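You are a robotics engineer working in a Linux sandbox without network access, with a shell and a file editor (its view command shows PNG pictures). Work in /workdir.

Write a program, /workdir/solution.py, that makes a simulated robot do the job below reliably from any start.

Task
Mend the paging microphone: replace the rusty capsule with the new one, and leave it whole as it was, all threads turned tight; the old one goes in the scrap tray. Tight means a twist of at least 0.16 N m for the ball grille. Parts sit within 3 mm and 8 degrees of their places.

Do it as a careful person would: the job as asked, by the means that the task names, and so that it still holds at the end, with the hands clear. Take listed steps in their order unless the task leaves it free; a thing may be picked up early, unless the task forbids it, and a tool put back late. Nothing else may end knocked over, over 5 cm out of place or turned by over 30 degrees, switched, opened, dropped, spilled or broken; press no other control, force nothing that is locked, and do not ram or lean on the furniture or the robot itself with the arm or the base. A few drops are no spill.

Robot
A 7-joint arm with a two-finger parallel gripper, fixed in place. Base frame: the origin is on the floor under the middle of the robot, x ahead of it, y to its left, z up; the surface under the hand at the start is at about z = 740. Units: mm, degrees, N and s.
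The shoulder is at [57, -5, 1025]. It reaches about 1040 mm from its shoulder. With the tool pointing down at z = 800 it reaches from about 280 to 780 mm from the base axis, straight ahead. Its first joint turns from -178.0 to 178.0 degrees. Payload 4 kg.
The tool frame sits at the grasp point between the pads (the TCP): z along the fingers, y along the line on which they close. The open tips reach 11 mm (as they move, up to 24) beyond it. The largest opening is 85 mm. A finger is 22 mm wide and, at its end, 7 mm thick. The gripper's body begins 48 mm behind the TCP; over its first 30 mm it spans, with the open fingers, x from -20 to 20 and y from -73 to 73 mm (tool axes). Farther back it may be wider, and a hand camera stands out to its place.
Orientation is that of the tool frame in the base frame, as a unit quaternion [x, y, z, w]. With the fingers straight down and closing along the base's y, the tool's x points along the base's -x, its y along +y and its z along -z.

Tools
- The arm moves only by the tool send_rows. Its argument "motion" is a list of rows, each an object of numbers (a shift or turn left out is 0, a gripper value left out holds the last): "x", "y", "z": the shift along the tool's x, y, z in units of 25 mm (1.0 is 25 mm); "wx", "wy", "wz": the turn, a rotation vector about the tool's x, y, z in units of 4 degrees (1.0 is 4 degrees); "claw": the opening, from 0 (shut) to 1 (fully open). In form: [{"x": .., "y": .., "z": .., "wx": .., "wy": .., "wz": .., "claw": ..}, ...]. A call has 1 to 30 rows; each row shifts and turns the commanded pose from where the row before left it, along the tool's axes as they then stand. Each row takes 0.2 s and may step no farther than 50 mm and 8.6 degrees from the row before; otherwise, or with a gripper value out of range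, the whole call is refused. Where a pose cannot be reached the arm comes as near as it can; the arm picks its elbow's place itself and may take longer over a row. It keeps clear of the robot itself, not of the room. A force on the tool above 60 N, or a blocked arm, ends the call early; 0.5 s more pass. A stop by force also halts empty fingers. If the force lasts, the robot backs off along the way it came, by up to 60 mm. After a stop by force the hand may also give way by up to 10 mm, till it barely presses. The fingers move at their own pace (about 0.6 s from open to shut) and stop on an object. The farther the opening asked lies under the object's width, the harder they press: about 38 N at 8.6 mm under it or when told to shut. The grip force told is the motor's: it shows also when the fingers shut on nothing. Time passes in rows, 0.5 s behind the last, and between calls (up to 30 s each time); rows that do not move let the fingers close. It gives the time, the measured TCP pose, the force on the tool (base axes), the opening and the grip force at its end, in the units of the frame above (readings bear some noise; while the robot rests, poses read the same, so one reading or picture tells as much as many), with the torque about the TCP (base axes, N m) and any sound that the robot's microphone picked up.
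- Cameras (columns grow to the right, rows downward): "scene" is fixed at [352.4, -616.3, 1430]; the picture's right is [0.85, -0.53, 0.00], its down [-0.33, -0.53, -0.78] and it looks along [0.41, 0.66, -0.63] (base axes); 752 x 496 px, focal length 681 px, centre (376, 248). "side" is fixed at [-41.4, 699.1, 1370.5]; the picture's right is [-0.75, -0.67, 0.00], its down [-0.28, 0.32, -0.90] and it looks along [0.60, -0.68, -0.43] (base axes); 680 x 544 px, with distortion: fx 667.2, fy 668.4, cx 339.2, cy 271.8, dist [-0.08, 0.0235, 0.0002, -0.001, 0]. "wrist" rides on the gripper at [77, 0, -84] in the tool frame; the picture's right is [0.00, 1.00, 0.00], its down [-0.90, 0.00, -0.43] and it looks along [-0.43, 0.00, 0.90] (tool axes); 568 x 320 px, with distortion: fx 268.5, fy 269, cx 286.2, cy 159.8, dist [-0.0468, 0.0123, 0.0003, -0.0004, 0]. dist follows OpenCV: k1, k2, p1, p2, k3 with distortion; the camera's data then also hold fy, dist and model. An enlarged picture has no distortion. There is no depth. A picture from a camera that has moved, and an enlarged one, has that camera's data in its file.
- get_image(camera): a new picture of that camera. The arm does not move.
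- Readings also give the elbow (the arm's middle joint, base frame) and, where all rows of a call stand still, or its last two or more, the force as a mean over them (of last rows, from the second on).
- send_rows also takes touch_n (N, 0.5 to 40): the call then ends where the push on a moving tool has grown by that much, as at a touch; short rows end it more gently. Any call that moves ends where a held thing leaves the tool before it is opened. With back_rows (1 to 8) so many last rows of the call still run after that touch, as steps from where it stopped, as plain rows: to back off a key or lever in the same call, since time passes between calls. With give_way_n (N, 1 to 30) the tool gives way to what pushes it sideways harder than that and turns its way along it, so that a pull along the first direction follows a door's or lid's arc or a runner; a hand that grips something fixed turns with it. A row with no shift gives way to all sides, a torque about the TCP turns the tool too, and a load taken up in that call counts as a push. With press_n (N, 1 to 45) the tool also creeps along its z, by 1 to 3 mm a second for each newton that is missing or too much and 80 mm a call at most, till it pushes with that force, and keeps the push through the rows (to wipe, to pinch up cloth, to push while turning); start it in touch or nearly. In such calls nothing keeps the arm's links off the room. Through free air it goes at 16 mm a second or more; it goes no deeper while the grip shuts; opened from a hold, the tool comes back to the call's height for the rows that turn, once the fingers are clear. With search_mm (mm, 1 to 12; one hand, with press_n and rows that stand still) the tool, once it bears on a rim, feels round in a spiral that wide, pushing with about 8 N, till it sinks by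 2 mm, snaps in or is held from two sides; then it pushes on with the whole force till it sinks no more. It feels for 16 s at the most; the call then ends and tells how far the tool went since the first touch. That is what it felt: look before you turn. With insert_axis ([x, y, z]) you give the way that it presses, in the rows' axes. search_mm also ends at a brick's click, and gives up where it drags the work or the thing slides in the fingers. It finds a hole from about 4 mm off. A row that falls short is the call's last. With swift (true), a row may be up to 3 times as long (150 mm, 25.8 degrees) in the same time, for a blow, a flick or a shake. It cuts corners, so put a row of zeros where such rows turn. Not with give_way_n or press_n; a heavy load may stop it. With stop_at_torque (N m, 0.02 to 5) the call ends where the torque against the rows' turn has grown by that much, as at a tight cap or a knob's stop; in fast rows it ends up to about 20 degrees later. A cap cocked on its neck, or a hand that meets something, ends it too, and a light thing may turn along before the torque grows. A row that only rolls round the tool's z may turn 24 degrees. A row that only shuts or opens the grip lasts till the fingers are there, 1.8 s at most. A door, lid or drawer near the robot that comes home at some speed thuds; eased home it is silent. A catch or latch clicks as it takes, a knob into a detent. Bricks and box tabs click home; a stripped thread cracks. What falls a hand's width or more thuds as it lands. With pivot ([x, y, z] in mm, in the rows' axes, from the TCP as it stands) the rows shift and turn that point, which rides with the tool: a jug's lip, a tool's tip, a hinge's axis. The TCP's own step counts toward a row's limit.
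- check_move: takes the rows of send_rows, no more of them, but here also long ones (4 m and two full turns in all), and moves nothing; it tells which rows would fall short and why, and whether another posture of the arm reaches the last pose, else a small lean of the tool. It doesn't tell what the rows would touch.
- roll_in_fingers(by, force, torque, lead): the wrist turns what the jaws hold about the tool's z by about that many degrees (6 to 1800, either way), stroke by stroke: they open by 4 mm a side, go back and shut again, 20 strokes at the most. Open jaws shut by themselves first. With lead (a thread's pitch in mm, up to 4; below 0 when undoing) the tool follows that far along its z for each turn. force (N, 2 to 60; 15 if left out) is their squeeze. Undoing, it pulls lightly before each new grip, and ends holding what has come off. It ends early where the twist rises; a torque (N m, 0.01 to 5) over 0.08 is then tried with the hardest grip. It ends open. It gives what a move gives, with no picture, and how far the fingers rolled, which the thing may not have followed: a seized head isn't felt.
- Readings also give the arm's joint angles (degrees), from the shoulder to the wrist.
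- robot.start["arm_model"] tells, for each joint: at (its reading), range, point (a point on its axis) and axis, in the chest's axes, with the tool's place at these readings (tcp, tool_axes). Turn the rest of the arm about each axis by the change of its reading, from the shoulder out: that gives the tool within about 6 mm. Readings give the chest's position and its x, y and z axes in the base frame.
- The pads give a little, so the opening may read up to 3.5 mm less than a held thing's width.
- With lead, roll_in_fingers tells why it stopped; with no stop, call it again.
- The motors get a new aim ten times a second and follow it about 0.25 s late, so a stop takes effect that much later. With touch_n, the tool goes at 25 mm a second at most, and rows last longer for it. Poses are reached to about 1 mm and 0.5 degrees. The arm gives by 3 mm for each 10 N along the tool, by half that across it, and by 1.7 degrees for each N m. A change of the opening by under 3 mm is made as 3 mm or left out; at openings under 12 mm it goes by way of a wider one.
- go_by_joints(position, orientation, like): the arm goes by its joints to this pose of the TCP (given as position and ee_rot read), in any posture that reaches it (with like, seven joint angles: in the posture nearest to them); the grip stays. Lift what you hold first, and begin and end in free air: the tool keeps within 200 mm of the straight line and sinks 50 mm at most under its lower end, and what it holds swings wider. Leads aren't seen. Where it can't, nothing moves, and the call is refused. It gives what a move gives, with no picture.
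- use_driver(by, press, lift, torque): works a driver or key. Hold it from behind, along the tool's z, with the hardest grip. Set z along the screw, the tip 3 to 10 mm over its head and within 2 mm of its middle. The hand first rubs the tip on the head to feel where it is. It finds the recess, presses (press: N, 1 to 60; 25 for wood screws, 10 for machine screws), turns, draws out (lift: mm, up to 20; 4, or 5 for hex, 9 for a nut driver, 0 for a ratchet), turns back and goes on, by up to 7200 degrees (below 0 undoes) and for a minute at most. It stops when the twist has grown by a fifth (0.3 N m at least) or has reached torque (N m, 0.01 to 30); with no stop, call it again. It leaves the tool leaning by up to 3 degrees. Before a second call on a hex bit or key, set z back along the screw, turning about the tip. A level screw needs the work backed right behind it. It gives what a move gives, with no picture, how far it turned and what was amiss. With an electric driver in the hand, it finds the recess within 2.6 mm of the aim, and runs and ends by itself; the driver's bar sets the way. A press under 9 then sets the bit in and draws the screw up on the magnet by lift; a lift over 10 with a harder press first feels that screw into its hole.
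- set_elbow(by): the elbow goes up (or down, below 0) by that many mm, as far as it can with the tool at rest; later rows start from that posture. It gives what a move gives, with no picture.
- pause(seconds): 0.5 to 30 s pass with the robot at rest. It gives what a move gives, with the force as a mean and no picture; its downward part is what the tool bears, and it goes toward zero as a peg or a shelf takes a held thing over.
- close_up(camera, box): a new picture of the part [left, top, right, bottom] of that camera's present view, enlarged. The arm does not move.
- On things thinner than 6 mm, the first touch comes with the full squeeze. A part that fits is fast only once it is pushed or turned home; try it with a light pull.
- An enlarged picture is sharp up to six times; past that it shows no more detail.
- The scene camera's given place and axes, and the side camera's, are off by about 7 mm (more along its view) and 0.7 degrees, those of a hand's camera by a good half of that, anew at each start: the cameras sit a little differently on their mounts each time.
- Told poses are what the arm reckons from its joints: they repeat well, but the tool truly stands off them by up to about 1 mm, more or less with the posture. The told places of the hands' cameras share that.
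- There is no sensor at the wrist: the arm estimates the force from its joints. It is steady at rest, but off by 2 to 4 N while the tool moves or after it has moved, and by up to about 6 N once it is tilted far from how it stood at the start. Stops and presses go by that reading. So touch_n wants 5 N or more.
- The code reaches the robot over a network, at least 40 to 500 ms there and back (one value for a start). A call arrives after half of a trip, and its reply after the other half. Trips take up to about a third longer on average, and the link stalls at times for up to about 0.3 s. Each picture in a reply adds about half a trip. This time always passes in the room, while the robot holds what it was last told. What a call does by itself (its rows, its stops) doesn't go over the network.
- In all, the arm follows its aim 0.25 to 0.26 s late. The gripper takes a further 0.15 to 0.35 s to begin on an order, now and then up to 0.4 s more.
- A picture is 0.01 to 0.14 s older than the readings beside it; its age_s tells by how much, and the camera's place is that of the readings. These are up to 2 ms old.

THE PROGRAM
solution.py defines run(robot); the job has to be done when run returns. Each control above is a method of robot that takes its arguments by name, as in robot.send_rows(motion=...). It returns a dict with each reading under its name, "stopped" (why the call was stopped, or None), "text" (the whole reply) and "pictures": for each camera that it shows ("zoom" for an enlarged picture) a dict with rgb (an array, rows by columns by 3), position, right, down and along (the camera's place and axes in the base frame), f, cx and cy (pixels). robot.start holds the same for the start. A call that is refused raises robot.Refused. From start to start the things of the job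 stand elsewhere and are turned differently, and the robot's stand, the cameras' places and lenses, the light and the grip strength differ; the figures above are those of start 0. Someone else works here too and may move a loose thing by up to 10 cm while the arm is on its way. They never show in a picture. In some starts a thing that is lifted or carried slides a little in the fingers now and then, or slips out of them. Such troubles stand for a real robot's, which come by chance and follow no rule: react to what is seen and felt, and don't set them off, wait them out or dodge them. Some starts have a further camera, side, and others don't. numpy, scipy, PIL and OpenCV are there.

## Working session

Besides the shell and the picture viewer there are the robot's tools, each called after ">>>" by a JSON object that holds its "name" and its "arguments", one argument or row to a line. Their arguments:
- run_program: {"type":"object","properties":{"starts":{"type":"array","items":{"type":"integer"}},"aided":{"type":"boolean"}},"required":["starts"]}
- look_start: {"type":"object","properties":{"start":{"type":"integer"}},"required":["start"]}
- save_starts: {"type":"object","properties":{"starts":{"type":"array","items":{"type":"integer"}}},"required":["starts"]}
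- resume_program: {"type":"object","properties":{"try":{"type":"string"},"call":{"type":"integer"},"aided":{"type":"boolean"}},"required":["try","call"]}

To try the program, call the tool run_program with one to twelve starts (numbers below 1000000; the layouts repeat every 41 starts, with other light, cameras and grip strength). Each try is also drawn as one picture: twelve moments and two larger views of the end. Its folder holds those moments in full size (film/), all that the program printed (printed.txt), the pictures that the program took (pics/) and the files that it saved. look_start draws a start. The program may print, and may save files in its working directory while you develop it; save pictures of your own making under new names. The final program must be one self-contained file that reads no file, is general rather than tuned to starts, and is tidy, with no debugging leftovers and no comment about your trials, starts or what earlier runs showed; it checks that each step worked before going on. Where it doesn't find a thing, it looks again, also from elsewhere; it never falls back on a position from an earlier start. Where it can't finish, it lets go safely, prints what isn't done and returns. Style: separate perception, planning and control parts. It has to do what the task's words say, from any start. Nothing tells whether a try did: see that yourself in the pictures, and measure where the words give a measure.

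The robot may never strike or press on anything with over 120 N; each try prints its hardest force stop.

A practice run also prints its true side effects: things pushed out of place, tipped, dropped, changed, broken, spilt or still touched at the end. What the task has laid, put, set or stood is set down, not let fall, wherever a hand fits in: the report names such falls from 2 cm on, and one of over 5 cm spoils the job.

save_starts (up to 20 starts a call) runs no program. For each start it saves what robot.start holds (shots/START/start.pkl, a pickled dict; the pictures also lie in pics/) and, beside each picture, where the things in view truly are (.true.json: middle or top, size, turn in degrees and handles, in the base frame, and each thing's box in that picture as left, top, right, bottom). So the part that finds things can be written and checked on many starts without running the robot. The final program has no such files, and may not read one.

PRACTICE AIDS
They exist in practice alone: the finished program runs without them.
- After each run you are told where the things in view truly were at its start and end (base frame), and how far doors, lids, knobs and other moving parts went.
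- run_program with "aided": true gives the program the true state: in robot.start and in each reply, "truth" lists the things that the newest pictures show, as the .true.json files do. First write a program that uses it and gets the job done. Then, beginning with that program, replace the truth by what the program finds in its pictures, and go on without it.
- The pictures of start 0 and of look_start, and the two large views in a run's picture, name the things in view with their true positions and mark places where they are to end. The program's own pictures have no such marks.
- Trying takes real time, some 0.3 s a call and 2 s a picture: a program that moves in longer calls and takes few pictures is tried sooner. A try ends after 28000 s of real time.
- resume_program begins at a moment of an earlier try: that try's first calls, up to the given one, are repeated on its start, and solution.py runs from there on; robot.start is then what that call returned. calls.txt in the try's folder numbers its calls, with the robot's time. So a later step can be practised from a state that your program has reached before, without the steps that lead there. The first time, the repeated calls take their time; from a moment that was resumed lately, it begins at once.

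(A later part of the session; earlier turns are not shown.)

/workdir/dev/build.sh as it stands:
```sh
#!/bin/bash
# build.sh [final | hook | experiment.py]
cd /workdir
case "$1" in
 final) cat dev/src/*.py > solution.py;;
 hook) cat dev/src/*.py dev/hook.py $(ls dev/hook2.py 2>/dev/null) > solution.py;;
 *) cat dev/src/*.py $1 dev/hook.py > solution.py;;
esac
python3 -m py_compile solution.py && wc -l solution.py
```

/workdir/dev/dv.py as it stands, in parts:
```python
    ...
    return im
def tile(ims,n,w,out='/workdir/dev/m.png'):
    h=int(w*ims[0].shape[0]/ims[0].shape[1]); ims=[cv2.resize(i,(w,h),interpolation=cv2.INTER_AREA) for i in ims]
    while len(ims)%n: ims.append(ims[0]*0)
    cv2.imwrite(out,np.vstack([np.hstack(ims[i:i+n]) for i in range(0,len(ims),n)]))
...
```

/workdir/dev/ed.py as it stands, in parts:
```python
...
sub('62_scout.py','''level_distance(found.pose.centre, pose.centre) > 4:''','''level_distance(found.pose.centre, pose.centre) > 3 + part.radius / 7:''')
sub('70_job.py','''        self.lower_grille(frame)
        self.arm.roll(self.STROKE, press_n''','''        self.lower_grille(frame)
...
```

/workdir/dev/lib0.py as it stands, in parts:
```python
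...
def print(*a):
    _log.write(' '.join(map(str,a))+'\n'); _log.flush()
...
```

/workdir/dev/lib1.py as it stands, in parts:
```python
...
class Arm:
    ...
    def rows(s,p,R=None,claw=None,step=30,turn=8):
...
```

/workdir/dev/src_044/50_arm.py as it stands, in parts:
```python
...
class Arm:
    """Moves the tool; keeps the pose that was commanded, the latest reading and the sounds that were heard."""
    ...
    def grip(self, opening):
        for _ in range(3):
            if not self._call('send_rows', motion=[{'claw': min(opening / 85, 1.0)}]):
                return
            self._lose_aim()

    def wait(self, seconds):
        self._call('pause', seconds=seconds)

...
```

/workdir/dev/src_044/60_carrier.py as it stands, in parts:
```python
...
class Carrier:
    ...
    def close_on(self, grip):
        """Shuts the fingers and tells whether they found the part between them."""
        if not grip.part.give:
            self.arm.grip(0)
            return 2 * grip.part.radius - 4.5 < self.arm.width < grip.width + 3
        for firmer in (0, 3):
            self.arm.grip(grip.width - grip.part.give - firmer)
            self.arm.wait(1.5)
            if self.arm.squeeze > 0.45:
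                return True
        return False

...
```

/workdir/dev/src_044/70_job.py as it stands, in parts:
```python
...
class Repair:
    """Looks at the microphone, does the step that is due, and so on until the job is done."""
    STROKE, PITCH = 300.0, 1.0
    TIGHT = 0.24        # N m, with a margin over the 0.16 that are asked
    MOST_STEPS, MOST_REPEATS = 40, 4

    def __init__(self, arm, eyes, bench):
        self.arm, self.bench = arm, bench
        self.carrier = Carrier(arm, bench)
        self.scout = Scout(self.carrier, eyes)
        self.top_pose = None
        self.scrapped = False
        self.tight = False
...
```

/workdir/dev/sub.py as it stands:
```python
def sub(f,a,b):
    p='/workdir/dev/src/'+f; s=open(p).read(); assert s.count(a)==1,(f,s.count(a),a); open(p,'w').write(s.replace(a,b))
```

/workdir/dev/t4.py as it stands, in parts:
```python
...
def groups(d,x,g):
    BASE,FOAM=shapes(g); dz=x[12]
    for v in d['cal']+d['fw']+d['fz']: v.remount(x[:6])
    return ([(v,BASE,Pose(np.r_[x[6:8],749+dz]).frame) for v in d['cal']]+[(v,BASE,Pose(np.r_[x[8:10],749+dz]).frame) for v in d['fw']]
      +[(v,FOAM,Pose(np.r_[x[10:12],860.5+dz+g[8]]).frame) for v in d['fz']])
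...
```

>>> {"name": "run_program", "arguments": {
  "starts": [20010,21037,22064,23091,24118,25145,26172,27199,28226,29253,30280,31307],
  "aided": false
}}

```text
start 20010: the program ran to its end; ended at 728 s after 356 calls; force stops 0; side effects: none; picture: runs/044_start20010/film.png
truly, at the start (base frame, mm): new capsule middle [649.0, -335.0, 759.0], turned 12.0 degrees; ball grille middle [635.0, -220.0, 863.0], turned -90.0 degrees; scrap tray top [640.0, -50.0, 753.0], turned -90.0 degrees; scrap tray middle [640.0, -50.0, 760.0], turned -90.0 degrees; paging microphone middle [635.0, -220.0, 797.0], turned -90.0 degrees
truly, at the end (base frame, mm): new capsule middle [635.0, -221.0, 855.0], turned 138.0 degrees; ball grille middle [635.0, -221.0, 863.0], turned -47.0 degrees; rusty capsule middle [640.0, -51.0, 768.0], turned -69.0 degrees; scrap tray top [640.0, -50.0, 753.0], turned -90.0 degrees; paging microphone middle [635.0, -221.0, 797.0], turned -90.0 degrees; microphone board middle [680.0, -220.0, 744.0], turned -90.0 degrees; capsule holder middle [640.0, -370.0, 754.0], turned -90.0 degrees; scrap tray middle [640.0, -50.0, 760.0], turned -90.0 degrees
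Mishap: the new capsule has been moved
Mishap: stopped in row 1: the held thing left the tool; the commanded pose is now the measured one
The microphone is mended.

start 21037: the program ran to its end; ended at 559 s after 303 calls; force stops 0; side effects: none; picture: runs/044_start21037/film.png
truly, at the start (base frame, mm): new capsule middle [690.0, -291.0, 759.0], turned -96.0 degrees; ball grille middle [685.0, -220.0, 863.0], turned -90.0 degrees; scrap tray top [690.0, -50.0, 753.0], turned -90.0 degrees; paging microphone middle [685.0, -220.0, 797.0], turned -90.0 degrees; capsule holder middle [690.0, -370.0, 754.0], turned -90.0 degrees; microphone board middle [730.0, -220.0, 744.0], turned -90.0 degrees
truly, at the end (base frame, mm): new capsule middle [685.0, -219.0, 855.0], turned 168.0 degrees; ball grille middle [685.0, -219.0, 863.0], turned -100.0 degrees; rusty capsule middle [690.0, -49.0, 768.0], turned -71.0 degrees; scrap tray top [690.0, -49.0, 753.0], turned -90.0 degrees; paging microphone middle [685.0, -219.0, 797.0], turned -90.0 degrees; microphone board middle [730.0, -219.0, 744.0], turned -90.0 degrees; capsule holder middle [690.0, -369.0, 754.0], turned -90.0 degrees; scrap tray middle [690.0, -49.0, 760.0], turned -90.0 degrees
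The microphone is mended.

start 22064: the program ran to its end; ended at 644 s after 288 calls; force stops 0; side effects: none; picture: runs/044_start22064/film.png
truly, at the start (base frame, mm): new capsule middle [590.0, -320.0, 769.0], turned -90.0 degrees; ball grille middle [585.0, -170.0, 863.0], turned -90.0 degrees; scrap tray top [590.0, 0.0, 753.0], turned -90.0 degrees; scrap tray middle [590.0, 0.0, 760.0], turned -90.0 degrees
truly, at the end (base frame, mm): new capsule middle [584.0, -171.0, 855.0], turned -80.0 degrees; ball grille middle [584.0, -171.0, 863.0], turned -62.0 degrees; rusty capsule middle [587.0, -1.0, 768.0], turned -72.0 degrees; scrap tray top [590.0, 0.0, 753.0], turned -90.0 degrees; paging microphone middle [584.0, -171.0, 797.0], turned -90.0 degrees; microphone board middle [630.0, -170.0, 744.0], turned -90.0 degrees; capsule holder middle [590.0, -320.0, 754.0], turned -90.0 degrees; scrap tray middle [590.0, 0.0, 760.0], turned -90.0 degrees
Mishap: the foam liner has been moved
The microphone is mended.

start 23091: the program ran to its end; ended at 499 s after 264 calls; force stops 0; side effects: none; picture: runs/044_start23091/film.png
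truly, at the start (base frame, mm): new capsule middle [690.0, -320.0, 769.0], turned -90.0 degrees; ball grille middle [685.0, -170.0, 863.0], turned -90.0 degrees; scrap tray top [690.0, 0.0, 753.0], turned -90.0 degrees
truly, at the end (base frame, mm): new capsule middle [687.0, -170.0, 855.0], turned -51.0 degrees; ball grille middle [687.0, -170.0, 863.0], turned -40.0 degrees; rusty capsule middle [690.0, 0.0, 768.0], turned -75.0 degrees; scrap tray top [691.0, 0.0, 753.0], turned -90.0 degrees; paging microphone middle [687.0, -170.0, 797.0], turned -91.0 degrees; microphone board middle [731.0, -170.0, 744.0], turned -90.0 degrees; capsule holder middle [691.0, -320.0, 754.0], turned -90.0 degrees; scrap tray middle [691.0, 0.0, 760.0], turned -90.0 degrees
The microphone is mended.

start 24118: the program ran to its end; ended at 501 s after 275 calls; force stops 0; side effects: none; picture: runs/044_start24118/film.png
truly, at the start (base frame, mm): new capsule middle [632.0, -497.0, 759.0], turned 34.0 degrees; ball grille middle [635.0, -270.0, 863.0], turned -90.0 degrees; scrap tray top [640.0, -100.0, 753.0], turned -90.0 degrees; scrap tray middle [640.0, -100.0, 760.0], turned -90.0 degrees
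truly, at the end (base frame, mm): new capsule middle [634.0, -270.0, 855.0], turned -138.0 degrees; ball grille middle [634.0, -270.0, 863.0], turned -54.0 degrees; rusty capsule middle [639.0, -99.0, 768.0], turned -70.0 degrees; scrap tray top [640.0, -100.0, 753.0], turned -90.0 degrees; paging microphone middle [634.0, -270.0, 797.0], turned -90.0 degrees; microphone board middle [680.0, -270.0, 744.0], turned -90.0 degrees; capsule holder middle [640.0, -420.0, 754.0], turned -90.0 degrees; scrap tray middle [640.0, -100.0, 760.0], turned -90.0 degrees
Mishap: the ball grille has been moved
The microphone is mended.

start 25145: the program ran to its end; ended at 610 s after 325 calls; force stops 0; side effects: none; picture: runs/044_start25145/film.png
truly, at the start (base frame, mm): new capsule middle [650.0, -306.0, 759.0], turned 52.0 degrees; ball grille middle [635.0, -120.0, 863.0], turned -90.0 degrees; scrap tray top [640.0, 50.0, 753.0], turned -90.0 degrees; scrap tray middle [640.0, 50.0, 760.0], turned -90.0 degrees
truly, at the end (base frame, mm): new capsule middle [634.0, -120.0, 855.0], turned 95.0 degrees; ball grille middle [634.0, -120.0, 863.0], turned -29.0 degrees; rusty capsule middle [638.0, 51.0, 768.0], turned -68.0 degrees; scrap tray top [640.0, 50.0, 753.0], turned -90.0 degrees; paging microphone middle [634.0, -120.0, 797.0], turned -90.0 degrees; microphone board middle [680.0, -120.0, 744.0], turned -90.0 degrees; capsule holder middle [640.0, -270.0, 754.0], turned -90.0 degrees; scrap tray middle [640.0, 50.0, 760.0], turned -90.0 degrees
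Mishap: stopped in row 1: the held thing left the tool; the commanded pose is now the measured one
Mishap: the foam liner has been moved
The microphone is mended.

start 26172: the program ran to its end; ended at 484 s after 266 calls; force stops 0; side effects: none; picture: runs/044_start26172/film.png
truly, at the start (base frame, mm): new capsule middle [601.0, -281.0, 759.0], turned 68.0 degrees; ball grille middle [585.0, -170.0, 863.0], turned -90.0 degrees; scrap tray top [590.0, 0.0, 753.0], turned -90.0 degrees; capsule holder middle [590.0, -320.0, 754.0], turned -90.0 degrees; paging microphone middle [585.0, -170.0, 797.0], turned -90.0 degrees
truly, at the end (base frame, mm): new capsule middle [584.0, -171.0, 855.0], turned -103.0 degrees; ball grille middle [584.0, -171.0, 863.0], turned -59.0 degrees; rusty capsule middle [589.0, -1.0, 768.0], turned -71.0 degrees; scrap tray top [590.0, 0.0, 753.0], turned -90.0 degrees; paging microphone middle [584.0, -171.0, 797.0], turned -90.0 degrees; microphone board middle [630.0, -170.0, 744.0], turned -90.0 degrees; capsule holder middle [588.0, -321.0, 754.0], turned -89.0 degrees; scrap tray middle [590.0, 0.0, 760.0], turned -90.0 degrees
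The microphone is mended.

start 27199: the program ran to its end; ended at 529 s after 287 calls; force stops 0; side effects: none; picture: runs/044_start27199/film.png
truly, at the start (base frame, mm): new capsule middle [701.0, -327.0, 759.0], turned 145.0 degrees; ball grille middle [685.0, -120.0, 863.0], turned -90.0 degrees; scrap tray top [690.0, 50.0, 753.0], turned -90.0 degrees; scrap tray middle [690.0, 50.0, 760.0], turned -90.0 degrees; paging microphone middle [685.0, -120.0, 797.0], turned -90.0 degrees
truly, at the end (base frame, mm): new capsule middle [686.0, -120.0, 855.0], turned -117.0 degrees; ball grille middle [686.0, -120.0, 863.0], turned -57.0 degrees; rusty capsule middle [689.0, 51.0, 768.0], turned -79.0 degrees; scrap tray top [690.0, 50.0, 753.0], turned -90.0 degrees; paging microphone middle [686.0, -120.0, 797.0], turned -90.0 degrees; microphone board middle [730.0, -120.0, 744.0], turned -90.0 degrees; capsule holder middle [690.0, -270.0, 754.0], turned -90.0 degrees; scrap tray middle [690.0, 50.0, 760.0], turned -90.0 degrees
The microphone is mended.

start 28226: the program ran to its end; ended at 626 s after 344 calls; force stops 0; side effects: none; picture: runs/044_start28226/film.png
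truly, at the start (base frame, mm): new capsule middle [590.0, -420.0, 769.0], turned -90.0 degrees; ball grille middle [585.0, -270.0, 863.0], turned -90.0 degrees; scrap tray top [590.0, -100.0, 753.0], turned -90.0 degrees
truly, at the end (base frame, mm): new capsule middle [584.0, -270.0, 855.0], turned -81.0 degrees; ball grille middle [584.0, -270.0, 863.0], turned -65.0 degrees; rusty capsule middle [589.0, -100.0, 768.0], turned -72.0 degrees; scrap tray top [590.0, -100.0, 753.0], turned -90.0 degrees; paging microphone middle [584.0, -270.0, 797.0], turned -90.0 degrees; microphone board middle [630.0, -270.0, 744.0], turned -90.0 degrees; capsule holder middle [590.0, -420.0, 754.0], turned -90.0 degrees; scrap tray middle [590.0, -100.0, 760.0], turned -90.0 degrees
Mishap: stopped in row 1: the held thing left the tool; the commanded pose is now the measured one
Mishap: the ball grille has been moved
The microphone is mended.

start 29253: the program ran to its end; ended at 541 s after 266 calls; force stops 0; side effects: none; picture: runs/044_start29253/film.png
truly, at the start (base frame, mm): new capsule middle [735.0, -155.0, 759.0], turned 66.0 degrees; ball grille middle [735.0, -70.0, 863.0], turned -90.0 degrees; scrap tray top [740.0, 100.0, 753.0], turned -90.0 degrees; scrap tray middle [740.0, 100.0, 760.0], turned -90.0 degrees
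truly, at the end (base frame, mm): new capsule middle [736.0, -69.0, 855.0], turned -132.0 degrees; ball grille middle [736.0, -69.0, 863.0], turned -94.0 degrees; rusty capsule middle [741.0, 102.0, 768.0], turned -74.0 degrees; scrap tray top [740.0, 101.0, 753.0], turned -90.0 degrees; paging microphone middle [736.0, -69.0, 797.0], turned -90.0 degrees; microphone board middle [780.0, -69.0, 744.0], turned -90.0 degrees; capsule holder middle [740.0, -219.0, 754.0], turned -90.0 degrees; scrap tray middle [740.0, 101.0, 760.0], turned -90.0 degrees
The microphone is mended.

start 30280: the program ran to its end; ended at 555 s after 270 calls; force stops 0; side effects: none; picture: runs/044_start30280/film.png
truly, at the start (base frame, mm): new capsule middle [590.0, -320.0, 769.0], turned -90.0 degrees; ball grille middle [585.0, -170.0, 863.0], turned -90.0 degrees; scrap tray top [590.0, 0.0, 753.0], turned -90.0 degrees; paging microphone middle [585.0, -170.0, 797.0], turned -90.0 degrees; capsule holder middle [590.0, -320.0, 754.0], turned -90.0 degrees; microphone board middle [630.0, -170.0, 744.0], turned -90.0 degrees; scrap tray middle [590.0, 0.0, 760.0], turned -90.0 degrees
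truly, at the end (base frame, mm): new capsule middle [586.0, -170.0, 855.0], turned -132.0 degrees; ball grille middle [586.0, -170.0, 863.0], turned -39.0 degrees; rusty capsule middle [589.0, 0.0, 768.0], turned -72.0 degrees; scrap tray top [590.0, 0.0, 753.0], turned -90.0 degrees; paging microphone middle [586.0, -170.0, 797.0], turned -92.0 degrees; microphone board middle [630.0, -170.0, 744.0], turned -90.0 degrees; capsule holder middle [590.0, -320.0, 754.0], turned -90.0 degrees; scrap tray middle [590.0, 0.0, 760.0], turned -90.0 degrees
The microphone is mended.

start 31307: the program ran to its end; ended at 531 s after 294 calls; force stops 0; side effects: none; picture: runs/044_start31307/film.png
truly, at the start (base frame, mm): new capsule middle [598.0, -452.0, 759.0], turned -79.0 degrees; ball grille middle [585.0, -270.0, 863.0], turned -90.0 degrees; scrap tray top [590.0, -100.0, 753.0], turned -90.0 degrees; scrap tray middle [590.0, -100.0, 760.0], turned -90.0 degrees
truly, at the end (base frame, mm): new capsule middle [585.0, -270.0, 855.0], turned 33.0 degrees; ball grille middle [585.0, -270.0, 863.0], turned -52.0 degrees; rusty capsule middle [589.0, -100.0, 768.0], turned -72.0 degrees; scrap tray top [590.0, -100.0, 753.0], turned -90.0 degrees; paging microphone middle [585.0, -270.0, 797.0], turned -90.0 degrees; microphone board middle [630.0, -270.0, 744.0], turned -90.0 degrees; capsule holder middle [590.0, -420.0, 754.0], turned -90.0 degrees; scrap tray middle [590.0, -100.0, 760.0], turned -90.0 degrees
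The microphone is mended.
```

```bash
cd /workdir; for r in 043_start183 040_start172 040_start174 038_start161 040_start168; do echo "== $r"; grep -B7 -A9 -m1 "MISHAP in fit_foam" runs/$r/log.txt | grep -v " pic \|check_move" | sed 's/ q \[[^]]*\]//; s/ F \[[^]]*\]//; s/ Tz [-0-9.]*//; s/; the commanded.*//' | cut -c1-125 | sed -n '2,13p'; done 2>&1 | head -64
```

```text
== 043_start183
# again foam liner [ 499.5 -238.9  754.5] tilt0 h0 err[1.5 0.1 0.5] ttilt0 d [0.5 0.  0. ]
  [178] n10 {'touch_n': 8} t 329.0 p [499.1, -239.2, 769.0] tw28 le0 w 43.6 0.1 
  [179] n1 claw24.5  t 331.0 p [498.8, -238.8, 769.1] tw28 le0 w 19.6 13.5 
  [180] pause {'seconds': 1.5} t 333.2 p [498.8, -238.8, 769.3] tw28 le0 w 25.3 1.5 
  [181] n5  t 334.1 p [499.2, -238.9, 775.8] tw28 le0 w 24.9 1.5 ST 1: the held thing left the tool; the comm
!! MISHAP in fit_foam stopped in row 1: the held thing left the tool
  [182] n1 claw24.5  t 335.0 p [499.3, -239.0, 775.7] tw28 le0 w 24.9 1.8 
  [183] pause {'seconds': 1.5} t 337.2 p [499.3, -239.0, 775.8] tw28 le0 w 24.9 1.7 
  [184] n2  t 338.4 p [498.4, -239.0, 821.2] tw28 le0 w 24.9 1.4 
  [186] n1  t 339.7 p [498.4, -239.1, 841.3] tw28 le0 w 24.9 1.4 
  [187] n5  t 341.4 p [498.1, -119.0, 840.7] tw25 le0 w 24.9 1.3 
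  [188] n2  t 342.6 p [498.2, -118.7, 801.6] tw25 le0 w 24.9 1.0 
== 040_start172
# again foam liner [ 546.9 -291.3  754.5] tilt0 h0 err[-1.1 -0.3  0.5] ttilt0 d [-0.1 -0.3  0. ]
  [181] n10 {'touch_n': 8} t 382.0 p [546.9, -290.8, 769.6] tw31 le0 w 42.9 0.1 
  [182] n1 claw24.5  t 383.5 p [546.9, -290.8, 769.6] tw31 le0 w 19.2 17.4 
  [183] pause {'seconds': 1.5} t 385.9 p [547.0, -290.8, 769.7] tw31 le0 w 34.6 0.6 
  [184] n5  t 386.8 p [547.0, -291.2, 776.8] tw31 le0 w 25.3 0.8 ST 1: the held thing left the tool; the comm
!! MISHAP in fit_foam stopped in row 1: the held thing left the tool
  [185] n1 claw24.5  t 387.9 p [547.0, -291.1, 776.8] tw31 le0 w 25.3 1.2 
  [186] pause {'seconds': 1.5} t 390.3 p [547.0, -291.2, 776.8] tw31 le0 w 25.3 0.9 
  [187] n2  t 391.5 p [546.7, -291.0, 822.0] tw31 le0 w 25.3 1.5 
  [189] n1  t 393.0 p [546.8, -290.5, 841.6] tw31 le0 w 25.3 0.8 
  [190] n5  t 395.1 p [546.3, -169.4, 841.7] tw-1 le0 w 25.3 1.2 
  [191] n2  t 396.3 p [546.8, -169.7, 800.6] tw-1 le0 w 25.3 0.9 
== 040_start174
# again foam liner [ 498.5 -390.   754.5] tilt0 h0 err[0.5 1.  0.5] ttilt0 d [-0.3  0.3  0. ]
  [179] n10 {'touch_n': 8} t 297.2 p [498.6, -390.4, 769.5] tw32 le0 w 43.7 0.0 
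  [180] n1 claw24.5  t 298.2 p [498.6, -390.4, 769.8] tw32 le0 w 23.6 19.7 
  [181] pause {'seconds': 1.5} t 300.2 p [498.7, -390.5, 769.2] tw32 le0 w 25.1 1.3 
  [182] n5  t 300.8 p [499.2, -391.0, 777.6] tw32 le0 w 25.1 1.2 ST 1: the held thing left the tool; the comm
!! MISHAP in fit_foam stopped in row 1: the held thing left the tool
  [183] n1 claw24.5  t 301.6 p [499.5, -391.4, 777.6] tw32 le0 w 25.1 1.9 
  [184] pause {'seconds': 1.5} t 303.6 p [499.6, -391.4, 777.6] tw32 le0 w 25.1 1.6 
  [185] n2  t 304.6 p [499.0, -390.4, 822.7] tw32 le0 w 25.1 1.1 
  [187] n1  t 305.4 p [498.9, -390.6, 840.3] tw32 le0 w 25.1 1.2 
  [188] n5  t 307.0 p [498.1, -271.2, 841.7] tw1 le0 w 25.1 1.3 
  [189] n2  t 307.9 p [498.8, -271.0, 800.7] tw2 le0 w 25.1 1.1 
== 038_start161
# again foam liner [ 498.1 -338.2  754.5] tilt0 h0 err[ 0.1 -0.2  0.5] ttilt0 d [-0.1  0.2  0. ]
  [181] n10 {'touch_n': 8} t 289.3 p [498.0, -338.4, 769.4] tw37 le0 w 42.9 0.0 
  [182] n1 claw24.5  t 290.5 p [498.1, -338.3, 769.7] tw37 le0 w 21.3 17.0 
  [183] pause {'seconds': 1.5} t 292.6 p [498.1, -338.4, 769.7] tw37 le0 w 25.2 0.6 
  [184] n5  t 293.2 p [498.4, -338.8, 776.9] tw37 le0 w 25.2 1.1 ST 1: the held thing left the tool; the comm
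!! MISHAP in fit_foam stopped in row 1: the held thing left the tool
  [185] n1 claw24.5  t 294.0 p [498.4, -338.7, 776.9] tw37 le0 w 25.2 0.9 
  [186] pause {'seconds': 1.5} t 296.1 p [498.3, -338.7, 776.8] tw37 le0 w 25.2 0.6 
  [187] n2  t 297.1 p [497.9, -338.3, 822.2] tw37 le0 w 25.2 1.3 
  [189] n1  t 297.9 p [498.0, -338.5, 841.5] tw37 le0 w 25.2 0.8 
  [190] n4  t 299.4 p [497.7, -339.8, 840.8] tw8 le0 w 25.2 0.7 
  [191] n2  t 301.1 p [498.3, -339.5, 802.7] tw8 le0 w 25.2 0.6 
== 040_start168
# again foam liner [ 547.3 -341.6  754.5] tilt0 h0 err[-0.7 -0.6  0.5] ttilt0 d [0.  0.1 0. ]
  [233] n10 {'touch_n': 8} t 417.5 p [547.6, -340.8, 768.5] tw35 le0 w 42.9 0.1 
  [234] n1 claw24.5  t 418.8 p [547.7, -340.8, 769.0] tw35 le0 w 25.4 1.0 
  [235] pause {'seconds': 1.5} t 420.9 p [547.7, -340.8, 769.0] tw35 le0 w 25.4 1.1 
  [236] n5  t 423.4 p [547.7, -341.1, 813.5] tw35 le0 w 26.9 0.1 ST 5: the held thing left the tool; the comm
!! MISHAP in fit_foam stopped in row 5: the held thing left the tool
  [237] n1 claw24.5  t 424.8 p [547.7, -341.1, 813.5] tw35 le0 w 24.2 0.1 
  [238] pause {'seconds': 1.5} t 427.0 p [547.7, -341.1, 813.5] tw35 le0 w 24.2 0.0 
  [239] n1 claw21.5  t 428.4 p [547.7, -341.1, 813.5] tw35 le0 w 20.7 0.0 
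  [240] pause {'seconds': 1.5} t 430.6 p [547.7, -341.1, 813.5] tw35 le0 w 20.7 0.1 
  [241] n1 claw32.7  t 431.9 p [547.7, -341.1, 813.5] tw35 le0 w 32.8 0.1 
```

```bash
cd /workdir; python3 - <<'E'
import glob,re
from collections import Counter
C=Counter(); rows=[]
for f in sorted(glob.glob('runs/02[6-9]*/log.txt')+glob.glob('runs/03[8-9]*/log.txt')+glob.glob('runs/04*/log.txt')):
    L=[l for l in open(f).read().split('\n')]
    for i,l in enumerate(L):
        if l.startswith('# again foam') and i+4<len(L) and 'claw24.5' in L[i+2]:
            w=lambda s:tuple(map(float,re.search(r' w ([\d.]+) ([\d.-]+)',s).groups()))
            try: a,b=w(L[i+2]),w(L[i+3])
            except: continue
            st=re.search(r'ST (\d): the held',L[i+4]); t=lambda s:float(re.search(r' t ([\d.]+)',s).group(1))
            C[('F>8' if a[1]>8 else 'F<8', 'w<24' if a[0]<24 else 'w>24', st and st.group(1))]+=1
            if a[1]>8: rows.append((a,b,st and st.group(1)))
for k in sorted(C,key=str): print(k,C[k])
print(rows)
E
```

```text
('F<8', 'w<24', None) 17
('F<8', 'w>24', '5') 2
('F<8', 'w>24', None) 59
('F>8', 'w<24', '1') 8
('F>8', 'w>24', None) 1
[((20.0, 17.8), (25.3, 1.1), '1'), ((23.5, 18.9), (25.2, 0.6), '1'), ((21.3, 17.2), (24.9, 1.3), '1'), ((24.0, 9.2), (32.0, 2.5), None), ((21.3, 17.0), (25.2, 0.6), '1'), ((19.2, 17.4), (34.6, 0.6), '1'), ((23.6, 19.7), (25.1, 1.3), '1'), ((19.6, 13.5), (25.3, 1.5), '1'), ((20.9, 16.5), (25.3, 1.1), '1')]
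```

```bash
cd /workdir; cat > dev/e20.py <<'E'
def run(robot):
    a=Arm(robot); R={}
    for i in range(24):
        for mode in ((24.5,),(30,24.5)):
            a.grip(43)
            for o in mode: a.grip(o)
            f,w=a.squeeze,a.width; a.wait(1.5); R.setdefault(mode,[]).append(f'{w:.0f}/{f:.0f}>{a.squeeze:.1f}')
    for m,v in R.items(): print(m,' '.join(v))
E
dev/build.sh dev/e20.py
```

```text
1960 solution.py
```

>>> {"name": "resume_program", "arguments": {
  "try": "043_start183",
  "call": 178
}}

```text
start 183: the program ran to its end; ended at 635 s after 191 calls; force stops 0; side effects: paging liner is still touched; picture: runs/045_start183/film.png
truly, at the start (base frame, mm): new capsule middle [643.0, -214.0, 759.0], turned 20.0 degrees; ball grille middle [635.0, -120.0, 863.0], turned -90.0 degrees; scrap tray top [640.0, 50.0, 753.0], turned -90.0 degrees; paging microphone middle [635.0, -120.0, 797.0], turned -90.0 degrees; capsule holder middle [640.0, -270.0, 754.0], turned -90.0 degrees; microphone board middle [680.0, -120.0, 744.0], turned -90.0 degrees; scrap tray middle [640.0, 50.0, 760.0], turned -90.0 degrees
truly, at the end (base frame, mm): foam liner middle [502.0, -241.0, 755.0], turned -105.0 degrees; new capsule middle [635.0, -120.0, 855.0], turned -119.0 degrees; ball grille middle [498.0, 1.0, 764.0], turned -165.0 degrees; rusty capsule middle [639.0, 50.0, 768.0], turned -68.0 degrees; scrap tray top [640.0, 50.0, 753.0], turned -90.0 degrees; capsule holder middle [640.0, -270.0, 754.0], turned -90.0 degrees; paging microphone middle [635.0, -120.0, 797.0], turned -90.0 degrees; microphone board middle [680.0, -120.0, 744.0], turned -90.0 degrees; scrap tray middle [640.0, 50.0, 760.0], turned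 -90.0 degrees; microphone leaflet middle [932.0, -143.0, 873.0], turned -93.0 degrees
(24.5,) 20/13>0.3 25/1>1.1 25/1>1.1 25/1>1.0 25/1>0.9 22/18>0.6 25/1>1.6 25/1>1.8 25/2>1.7 21/18>0.9 25/1>1.2 25/2>1.3 20/14>0.7 25/1>1.0 25/1>1.8 25/0>1.2 25/1>0.7 25/1>1.3 25/1>1.0 25/1>1.1 25/1>1.2 25/1>1.3 22/19>1.7 23/22>1.2
(30, 24.5) 25/2>1.6 20/1>0.8 25/1>0.8 25/2>1.8 25/1>1.4 25/2>1.6 25/1>0.8 25/1>0.9 25/1>0.6 25/2>1.9 25/1>0.8 24/6>1.2 25/2>1.6 25/1>1.2 25/1>1.2 25/1>1.0 25/2>0.7 25/1>1.3 25/1>1.0 26/1>1.1 24/18>1.3 25/1>0.9 25/1>1.3 25/1>1.1
```

```bash
cd /workdir/dev; python3 - <<'E'
from sub import sub
sub('60_carrier.py','''        """Shuts the fingers and tells whether they found the part between them."""
''','''        """Shuts the fingers and tells whether they found the part between them; on a soft part they ease in."""
''')
sub('60_carrier.py','''        for firmer in (0, 3):
''','''        if self.arm.width > grip.width + 7:
            self.arm.grip(grip.width + 3)
        for firmer in (0, 3):
''')
sub('70_job.py','MOST_STEPS, MOST_REPEATS = 40, 4','MOST_STEPS, MOST_REPEATS = 60, 6')
E
cd ..; dev/build.sh final; rm -rf dev/src_046; cp -r dev/src dev/src_046; md5sum solution.py; awk 'length>120{print FILENAME": "FNR}' solution.py
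```

```text
1914 solution.py
8594778aa42ec5e47e77f3ef718546fd  solution.py
```

>>> {"name": "run_program", "arguments": {
  "starts": [41024,42051,43078,44105,45132,46159,47186,48213,49240,50267,51294,52321],
  "aided": false
}}

```text
start 41024: the program ran to its end; ended at 580 s after 307 calls; force stops 0; side effects: none; picture: runs/046_start41024/film.png
truly, at the start (base frame, mm): new capsule middle [598.0, -452.0, 759.0], turned -79.0 degrees; ball grille middle [585.0, -270.0, 863.0], turned -90.0 degrees; scrap tray top [590.0, -100.0, 753.0], turned -90.0 degrees; paging microphone middle [585.0, -270.0, 797.0], turned -90.0 degrees
truly, at the end (base frame, mm): new capsule middle [585.0, -271.0, 855.0], turned 52.0 degrees; ball grille middle [585.0, -271.0, 863.0], turned -52.0 degrees; rusty capsule middle [589.0, -101.0, 768.0], turned -72.0 degrees; scrap tray top [590.0, -100.0, 753.0], turned -90.0 degrees; paging microphone middle [585.0, -271.0, 797.0], turned -91.0 degrees; microphone board middle [630.0, -270.0, 744.0], turned -90.0 degrees; capsule holder middle [590.0, -420.0, 754.0], turned -90.0 degrees; scrap tray middle [590.0, -100.0, 760.0], turned -90.0 degrees
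The microphone is mended.

start 42051: the program ran to its end; ended at 622 s after 285 calls; force stops 0; side effects: none; picture: runs/046_start42051/film.png
truly, at the start (base frame, mm): new capsule middle [495.0, -123.0, 752.0], turned 167.0 degrees; ball grille middle [585.0, -120.0, 863.0], turned -90.0 degrees; scrap tray top [590.0, 50.0, 753.0], turned -90.0 degrees; paging microphone middle [585.0, -120.0, 797.0], turned -90.0 degrees; scrap tray middle [590.0, 50.0, 760.0], turned -90.0 degrees; microphone board middle [630.0, -120.0, 744.0], turned -90.0 degrees; capsule holder middle [590.0, -270.0, 754.0], turned -90.0 degrees
truly, at the end (base frame, mm): new capsule middle [586.0, -120.0, 855.0], turned 66.0 degrees; ball grille middle [586.0, -120.0, 863.0], turned 32.0 degrees; rusty capsule middle [589.0, 49.0, 768.0], turned -67.0 degrees; scrap tray top [590.0, 50.0, 753.0], turned -90.0 degrees; paging microphone middle [586.0, -120.0, 797.0], turned -91.0 degrees; microphone board middle [630.0, -120.0, 744.0], turned -90.0 degrees; capsule holder middle [590.0, -270.0, 754.0], turned -90.0 degrees; scrap tray middle [590.0, 50.0, 760.0], turned -90.0 degrees; microphone leaflet middle [868.0, -144.0, 873.0], turned -89.0 degrees
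The microphone is mended.

start 43078: the program ran to its end; ended at 513 s after 269 calls; force stops 0; side effects: none; picture: runs/046_start43078/film.png
truly, at the start (base frame, mm): new capsule middle [744.0, -294.0, 759.0], turned -81.0 degrees; ball grille middle [685.0, -70.0, 863.0], turned -90.0 degrees; scrap tray top [690.0, 100.0, 753.0], turned -90.0 degrees; paging microphone middle [685.0, -70.0, 797.0], turned -90.0 degrees; capsule holder middle [690.0, -220.0, 754.0], turned -90.0 degrees; microphone board middle [730.0, -70.0, 744.0], turned -90.0 degrees; scrap tray middle [690.0, 100.0, 760.0], turned -90.0 degrees
truly, at the end (base frame, mm): new capsule middle [687.0, -70.0, 855.0], turned -122.0 degrees; ball grille middle [687.0, -70.0, 863.0], turned -160.0 degrees; rusty capsule middle [690.0, 100.0, 768.0], turned -74.0 degrees; scrap tray top [691.0, 100.0, 753.0], turned -90.0 degrees; paging microphone middle [687.0, -70.0, 797.0], turned -91.0 degrees; microphone board middle [731.0, -70.0, 744.0], turned -90.0 degrees; capsule holder middle [691.0, -220.0, 754.0], turned -90.0 degrees; scrap tray middle [691.0, 100.0, 760.0], turned -90.0 degrees
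The microphone is mended.

start 44105: the program ran to its end; ended at 596 s after 290 calls; force stops 0; side effects: none; picture: runs/046_start44105/film.png
truly, at the start (base frame, mm): new capsule middle [536.0, -260.0, 759.0], turned -87.0 degrees; ball grille middle [535.0, -170.0, 863.0], turned -90.0 degrees; scrap tray top [540.0, 0.0, 753.0], turned -90.0 degrees; paging microphone middle [535.0, -170.0, 797.0], turned -90.0 degrees; microphone board middle [580.0, -170.0, 744.0], turned -90.0 degrees; capsule holder middle [540.0, -320.0, 754.0], turned -90.0 degrees; scrap tray middle [540.0, 0.0, 760.0], turned -90.0 degrees
truly, at the end (base frame, mm): new capsule middle [535.0, -170.0, 855.0], turned -92.0 degrees; ball grille middle [535.0, -170.0, 863.0], turned -46.0 degrees; rusty capsule middle [541.0, 1.0, 768.0], turned -70.0 degrees; scrap tray top [540.0, 0.0, 753.0], turned -90.0 degrees; paging microphone middle [535.0, -170.0, 797.0], turned -91.0 degrees; microphone board middle [580.0, -170.0, 744.0], turned -90.0 degrees; capsule holder middle [540.0, -320.0, 754.0], turned -90.0 degrees; scrap tray middle [540.0, 0.0, 760.0], turned -90.0 degrees
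The microphone is mended.

start 45132: the program ran to its end; ended at 741 s after 370 calls; force stops 0; side effects: none; picture: runs/046_start45132/film.png
truly, at the start (base frame, mm): new capsule middle [540.0, -314.0, 759.0], turned -75.0 degrees; ball grille middle [535.0, -220.0, 863.0], turned -90.0 degrees; scrap tray top [540.0, -50.0, 753.0], turned -90.0 degrees; paging microphone middle [535.0, -220.0, 797.0], turned -90.0 degrees; capsule holder middle [540.0, -370.0, 754.0], turned -90.0 degrees; microphone board middle [580.0, -220.0, 744.0], turned -90.0 degrees
truly, at the end (base frame, mm): new capsule middle [536.0, -220.0, 855.0], turned 92.0 degrees; ball grille middle [536.0, -220.0, 863.0], turned -68.0 degrees; rusty capsule middle [539.0, -49.0, 768.0], turned -75.0 degrees; scrap tray top [540.0, -50.0, 753.0], turned -90.0 degrees; paging microphone middle [536.0, -220.0, 797.0], turned -90.0 degrees; microphone board middle [580.0, -220.0, 744.0], turned -90.0 degrees; capsule holder middle [540.0, -370.0, 754.0], turned -90.0 degrees; scrap tray middle [540.0, -50.0, 760.0], turned -90.0 degrees
Mishap: stopped in row 1: the held thing left the tool; the commanded pose is now the measured one
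Mishap: stopped in row 1: the held thing left the tool; the commanded pose is now the measured one
The microphone is mended.

start 46159: the program ran to its end; ended at 497 s after 261 calls; force stops 0; side effects: none; picture: runs/046_start46159/film.png
truly, at the start (base frame, mm): new capsule middle [597.0, -357.0, 759.0], turned 87.0 degrees; ball grille middle [585.0, -170.0, 863.0], turned -90.0 degrees; scrap tray top [590.0, 0.0, 753.0], turned -90.0 degrees; scrap tray middle [590.0, 0.0, 760.0], turned -90.0 degrees
truly, at the end (base frame, mm): new capsule middle [586.0, -171.0, 855.0], turned -110.0 degrees; ball grille middle [586.0, -171.0, 863.0], turned -45.0 degrees; rusty capsule middle [588.0, -1.0, 768.0], turned -72.0 degrees; scrap tray top [590.0, 0.0, 753.0], turned -90.0 degrees; paging microphone middle [586.0, -171.0, 797.0], turned -90.0 degrees; microphone board middle [630.0, -170.0, 744.0], turned -90.0 degrees; capsule holder middle [590.0, -320.0, 754.0], turned -91.0 degrees; scrap tray middle [590.0, 0.0, 760.0], turned -90.0 degrees
The microphone is mended.

start 47186: the program ran to its end; ended at 476 s after 265 calls; force stops 0; side effects: none; picture: runs/046_start47186/film.png
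truly, at the start (base frame, mm): new capsule middle [608.0, -525.0, 750.0], turned -78.0 degrees; ball grille middle [585.0, -270.0, 863.0], turned -90.0 degrees; scrap tray top [590.0, -100.0, 753.0], turned -90.0 degrees
truly, at the end (base frame, mm): new capsule middle [584.0, -269.0, 855.0], turned 167.0 degrees; ball grille middle [584.0, -269.0, 863.0], turned -50.0 degrees; rusty capsule middle [589.0, -100.0, 768.0], turned -72.0 degrees; scrap tray top [590.0, -100.0, 753.0], turned -90.0 degrees; paging microphone middle [584.0, -269.0, 797.0], turned -90.0 degrees; microphone board middle [630.0, -270.0, 744.0], turned -90.0 degrees; capsule holder middle [590.0, -420.0, 754.0], turned -90.0 degrees; scrap tray middle [590.0, -100.0, 760.0], turned -90.0 degrees
The microphone is mended.

start 48213: the program ran to its end; ended at 510 s after 271 calls; force stops 0; side effects: none; picture: runs/046_start48213/film.png
truly, at the start (base frame, mm): new capsule middle [649.0, -418.0, 759.0], turned 45.0 degrees; ball grille middle [635.0, -220.0, 863.0], turned -90.0 degrees; scrap tray top [640.0, -50.0, 753.0], turned -90.0 degrees
truly, at the end (base frame, mm): new capsule middle [635.0, -220.0, 855.0], turned -107.0 degrees; ball grille middle [635.0, -220.0, 863.0], turned -47.0 degrees; rusty capsule middle [639.0, -49.0, 768.0], turned -69.0 degrees; scrap tray top [640.0, -50.0, 753.0], turned -90.0 degrees; paging microphone middle [635.0, -220.0, 797.0], turned -90.0 degrees; microphone board middle [680.0, -220.0, 744.0], turned -90.0 degrees; capsule holder middle [640.0, -370.0, 754.0], turned -90.0 degrees; scrap tray middle [640.0, -50.0, 760.0], turned -90.0 degrees
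The microphone is mended.

start 49240: the program ran to its end; ended at 529 s after 307 calls; force stops 0; side effects: none; picture: runs/046_start49240/film.png
truly, at the start (base frame, mm): new capsule middle [736.0, -394.0, 759.0], turned 131.0 degrees; ball grille middle [685.0, -170.0, 863.0], turned -90.0 degrees; scrap tray top [690.0, 0.0, 753.0], turned -90.0 degrees
truly, at the end (base frame, mm): new capsule middle [685.0, -171.0, 855.0], turned 78.0 degrees; ball grille middle [685.0, -171.0, 863.0], turned -104.0 degrees; rusty capsule middle [688.0, -1.0, 768.0], turned -76.0 degrees; scrap tray top [690.0, 0.0, 753.0], turned -90.0 degrees; paging microphone middle [685.0, -171.0, 797.0], turned -90.0 degrees; microphone board middle [730.0, -170.0, 744.0], turned -90.0 degrees; capsule holder middle [690.0, -320.0, 754.0], turned -90.0 degrees; scrap tray middle [690.0, 0.0, 760.0], turned -90.0 degrees
The microphone is mended.

start 50267: the program ran to its end; ended at 693 s after 351 calls; force stops 0; side effects: none; picture: runs/046_start50267/film.png
truly, at the start (base frame, mm): new capsule middle [586.0, 16.0, 759.0], turned -128.0 degrees; ball grille middle [585.0, -70.0, 863.0], turned -90.0 degrees; scrap tray top [590.0, 100.0, 753.0], turned -90.0 degrees; scrap tray middle [590.0, 100.0, 760.0], turned -90.0 degrees; paging microphone middle [585.0, -70.0, 797.0], turned -90.0 degrees; microphone board middle [630.0, -70.0, 744.0], turned -90.0 degrees
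truly, at the end (base frame, mm): new capsule middle [585.0, -71.0, 855.0], turned -172.0 degrees; ball grille middle [585.0, -71.0, 863.0], turned 118.0 degrees; rusty capsule middle [588.0, 99.0, 768.0], turned -72.0 degrees; scrap tray top [590.0, 100.0, 753.0], turned -90.0 degrees; paging microphone middle [585.0, -71.0, 797.0], turned -90.0 degrees; microphone board middle [630.0, -70.0, 744.0], turned -90.0 degrees; capsule holder middle [590.0, -220.0, 754.0], turned -90.0 degrees; scrap tray middle [590.0, 100.0, 760.0], turned -90.0 degrees
Mishap: stopped in row 1: the held thing left the tool; the commanded pose is now the measured one
The microphone is mended.

start 51294: the program ran to its end; ended at 503 s after 268 calls; force stops 0; side effects: none; picture: runs/046_start51294/film.png
truly, at the start (base frame, mm): new capsule middle [690.0, -320.0, 769.0], turned -90.0 degrees; ball grille middle [685.0, -170.0, 863.0], turned -90.0 degrees; scrap tray top [690.0, 0.0, 753.0], turned -90.0 degrees
truly, at the end (base frame, mm): new capsule middle [684.0, -170.0, 855.0], turned -80.0 degrees; ball grille middle [684.0, -170.0, 863.0], turned -41.0 degrees; rusty capsule middle [688.0, -1.0, 768.0], turned -74.0 degrees; scrap tray top [690.0, 0.0, 753.0], turned -90.0 degrees; paging microphone middle [684.0, -170.0, 797.0], turned -90.0 degrees; microphone board middle [730.0, -170.0, 744.0], turned -90.0 degrees; capsule holder middle [690.0, -320.0, 754.0], turned -90.0 degrees; scrap tray middle [690.0, 0.0, 760.0], turned -90.0 degrees
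The microphone is mended.

start 52321: the program ran to its end; ended at 625 s after 323 calls; force stops 0; side effects: none; picture: runs/046_start52321/film.png
truly, at the start (base frame, mm): new capsule middle [690.0, -270.0, 769.0], turned -90.0 degrees; ball grille middle [685.0, -120.0, 863.0], turned -90.0 degrees; scrap tray top [690.0, 50.0, 753.0], turned -90.0 degrees
truly, at the end (base frame, mm): new capsule middle [687.0, -120.0, 855.0], turned -100.0 degrees; ball grille middle [687.0, -120.0, 863.0], turned 90.0 degrees; rusty capsule middle [690.0, 50.0, 768.0], turned -79.0 degrees; scrap tray top [691.0, 50.0, 753.0], turned -90.0 degrees; paging microphone middle [687.0, -120.0, 797.0], turned -90.0 degrees; microphone board middle [731.0, -120.0, 744.0], turned -90.0 degrees; capsule holder middle [691.0, -270.0, 754.0], turned -90.0 degrees; scrap tray middle [691.0, 50.0, 760.0], turned -90.0 degrees
Mishap: stopped in row 1: the held thing left the tool; the commanded pose is now the measured one
The microphone is mended.
```

View /workdir/runs/046_start45132/film.png

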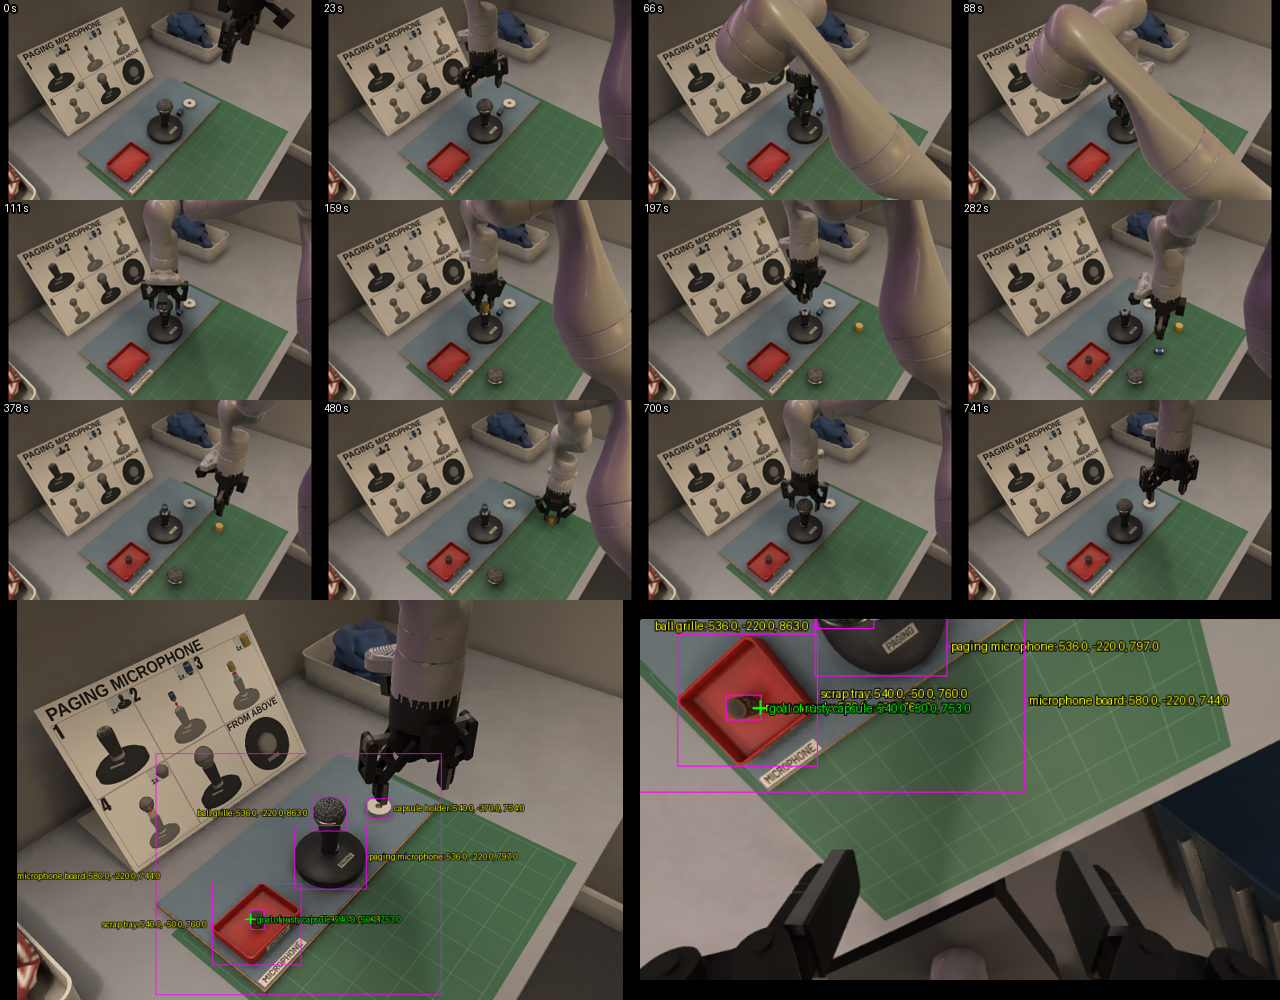

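```bash
cd /workdir; ls runs/046_start45132/film | tr '\n' ' '; python3 - <<'E'
import glob,cv2,numpy as np
ims=[]
for d in sorted(glob.glob('/workdir/runs/046_*')):
    f=sorted(glob.glob(d+'/film/*'))[-1]; im=cv2.imread(f); im=cv2.resize(im,(400,int(400*im.shape[0]/im.shape[1])),interpolation=cv2.INTER_AREA)[:300]
    im=np.pad(im,((0,300-im.shape[0]),(0,0),(0,0))); cv2.putText(im,d.split('start')[-1],(4,18),0,0.6,(0,255,255),2); ims.append(im)
cv2.imwrite('/workdir/dev/m.png',np.vstack([np.hstack(ims[i:i+4]) for i in range(0,12,4)]))
E
```

```text
00_0s.png 01_23s.png 02_66s.png 03_88s.png 04_111s.png 05_159s.png 06_197s.png 07_282s.png 08_378s.png 09_480s.png 10_700s.png 11_741s.png 
```

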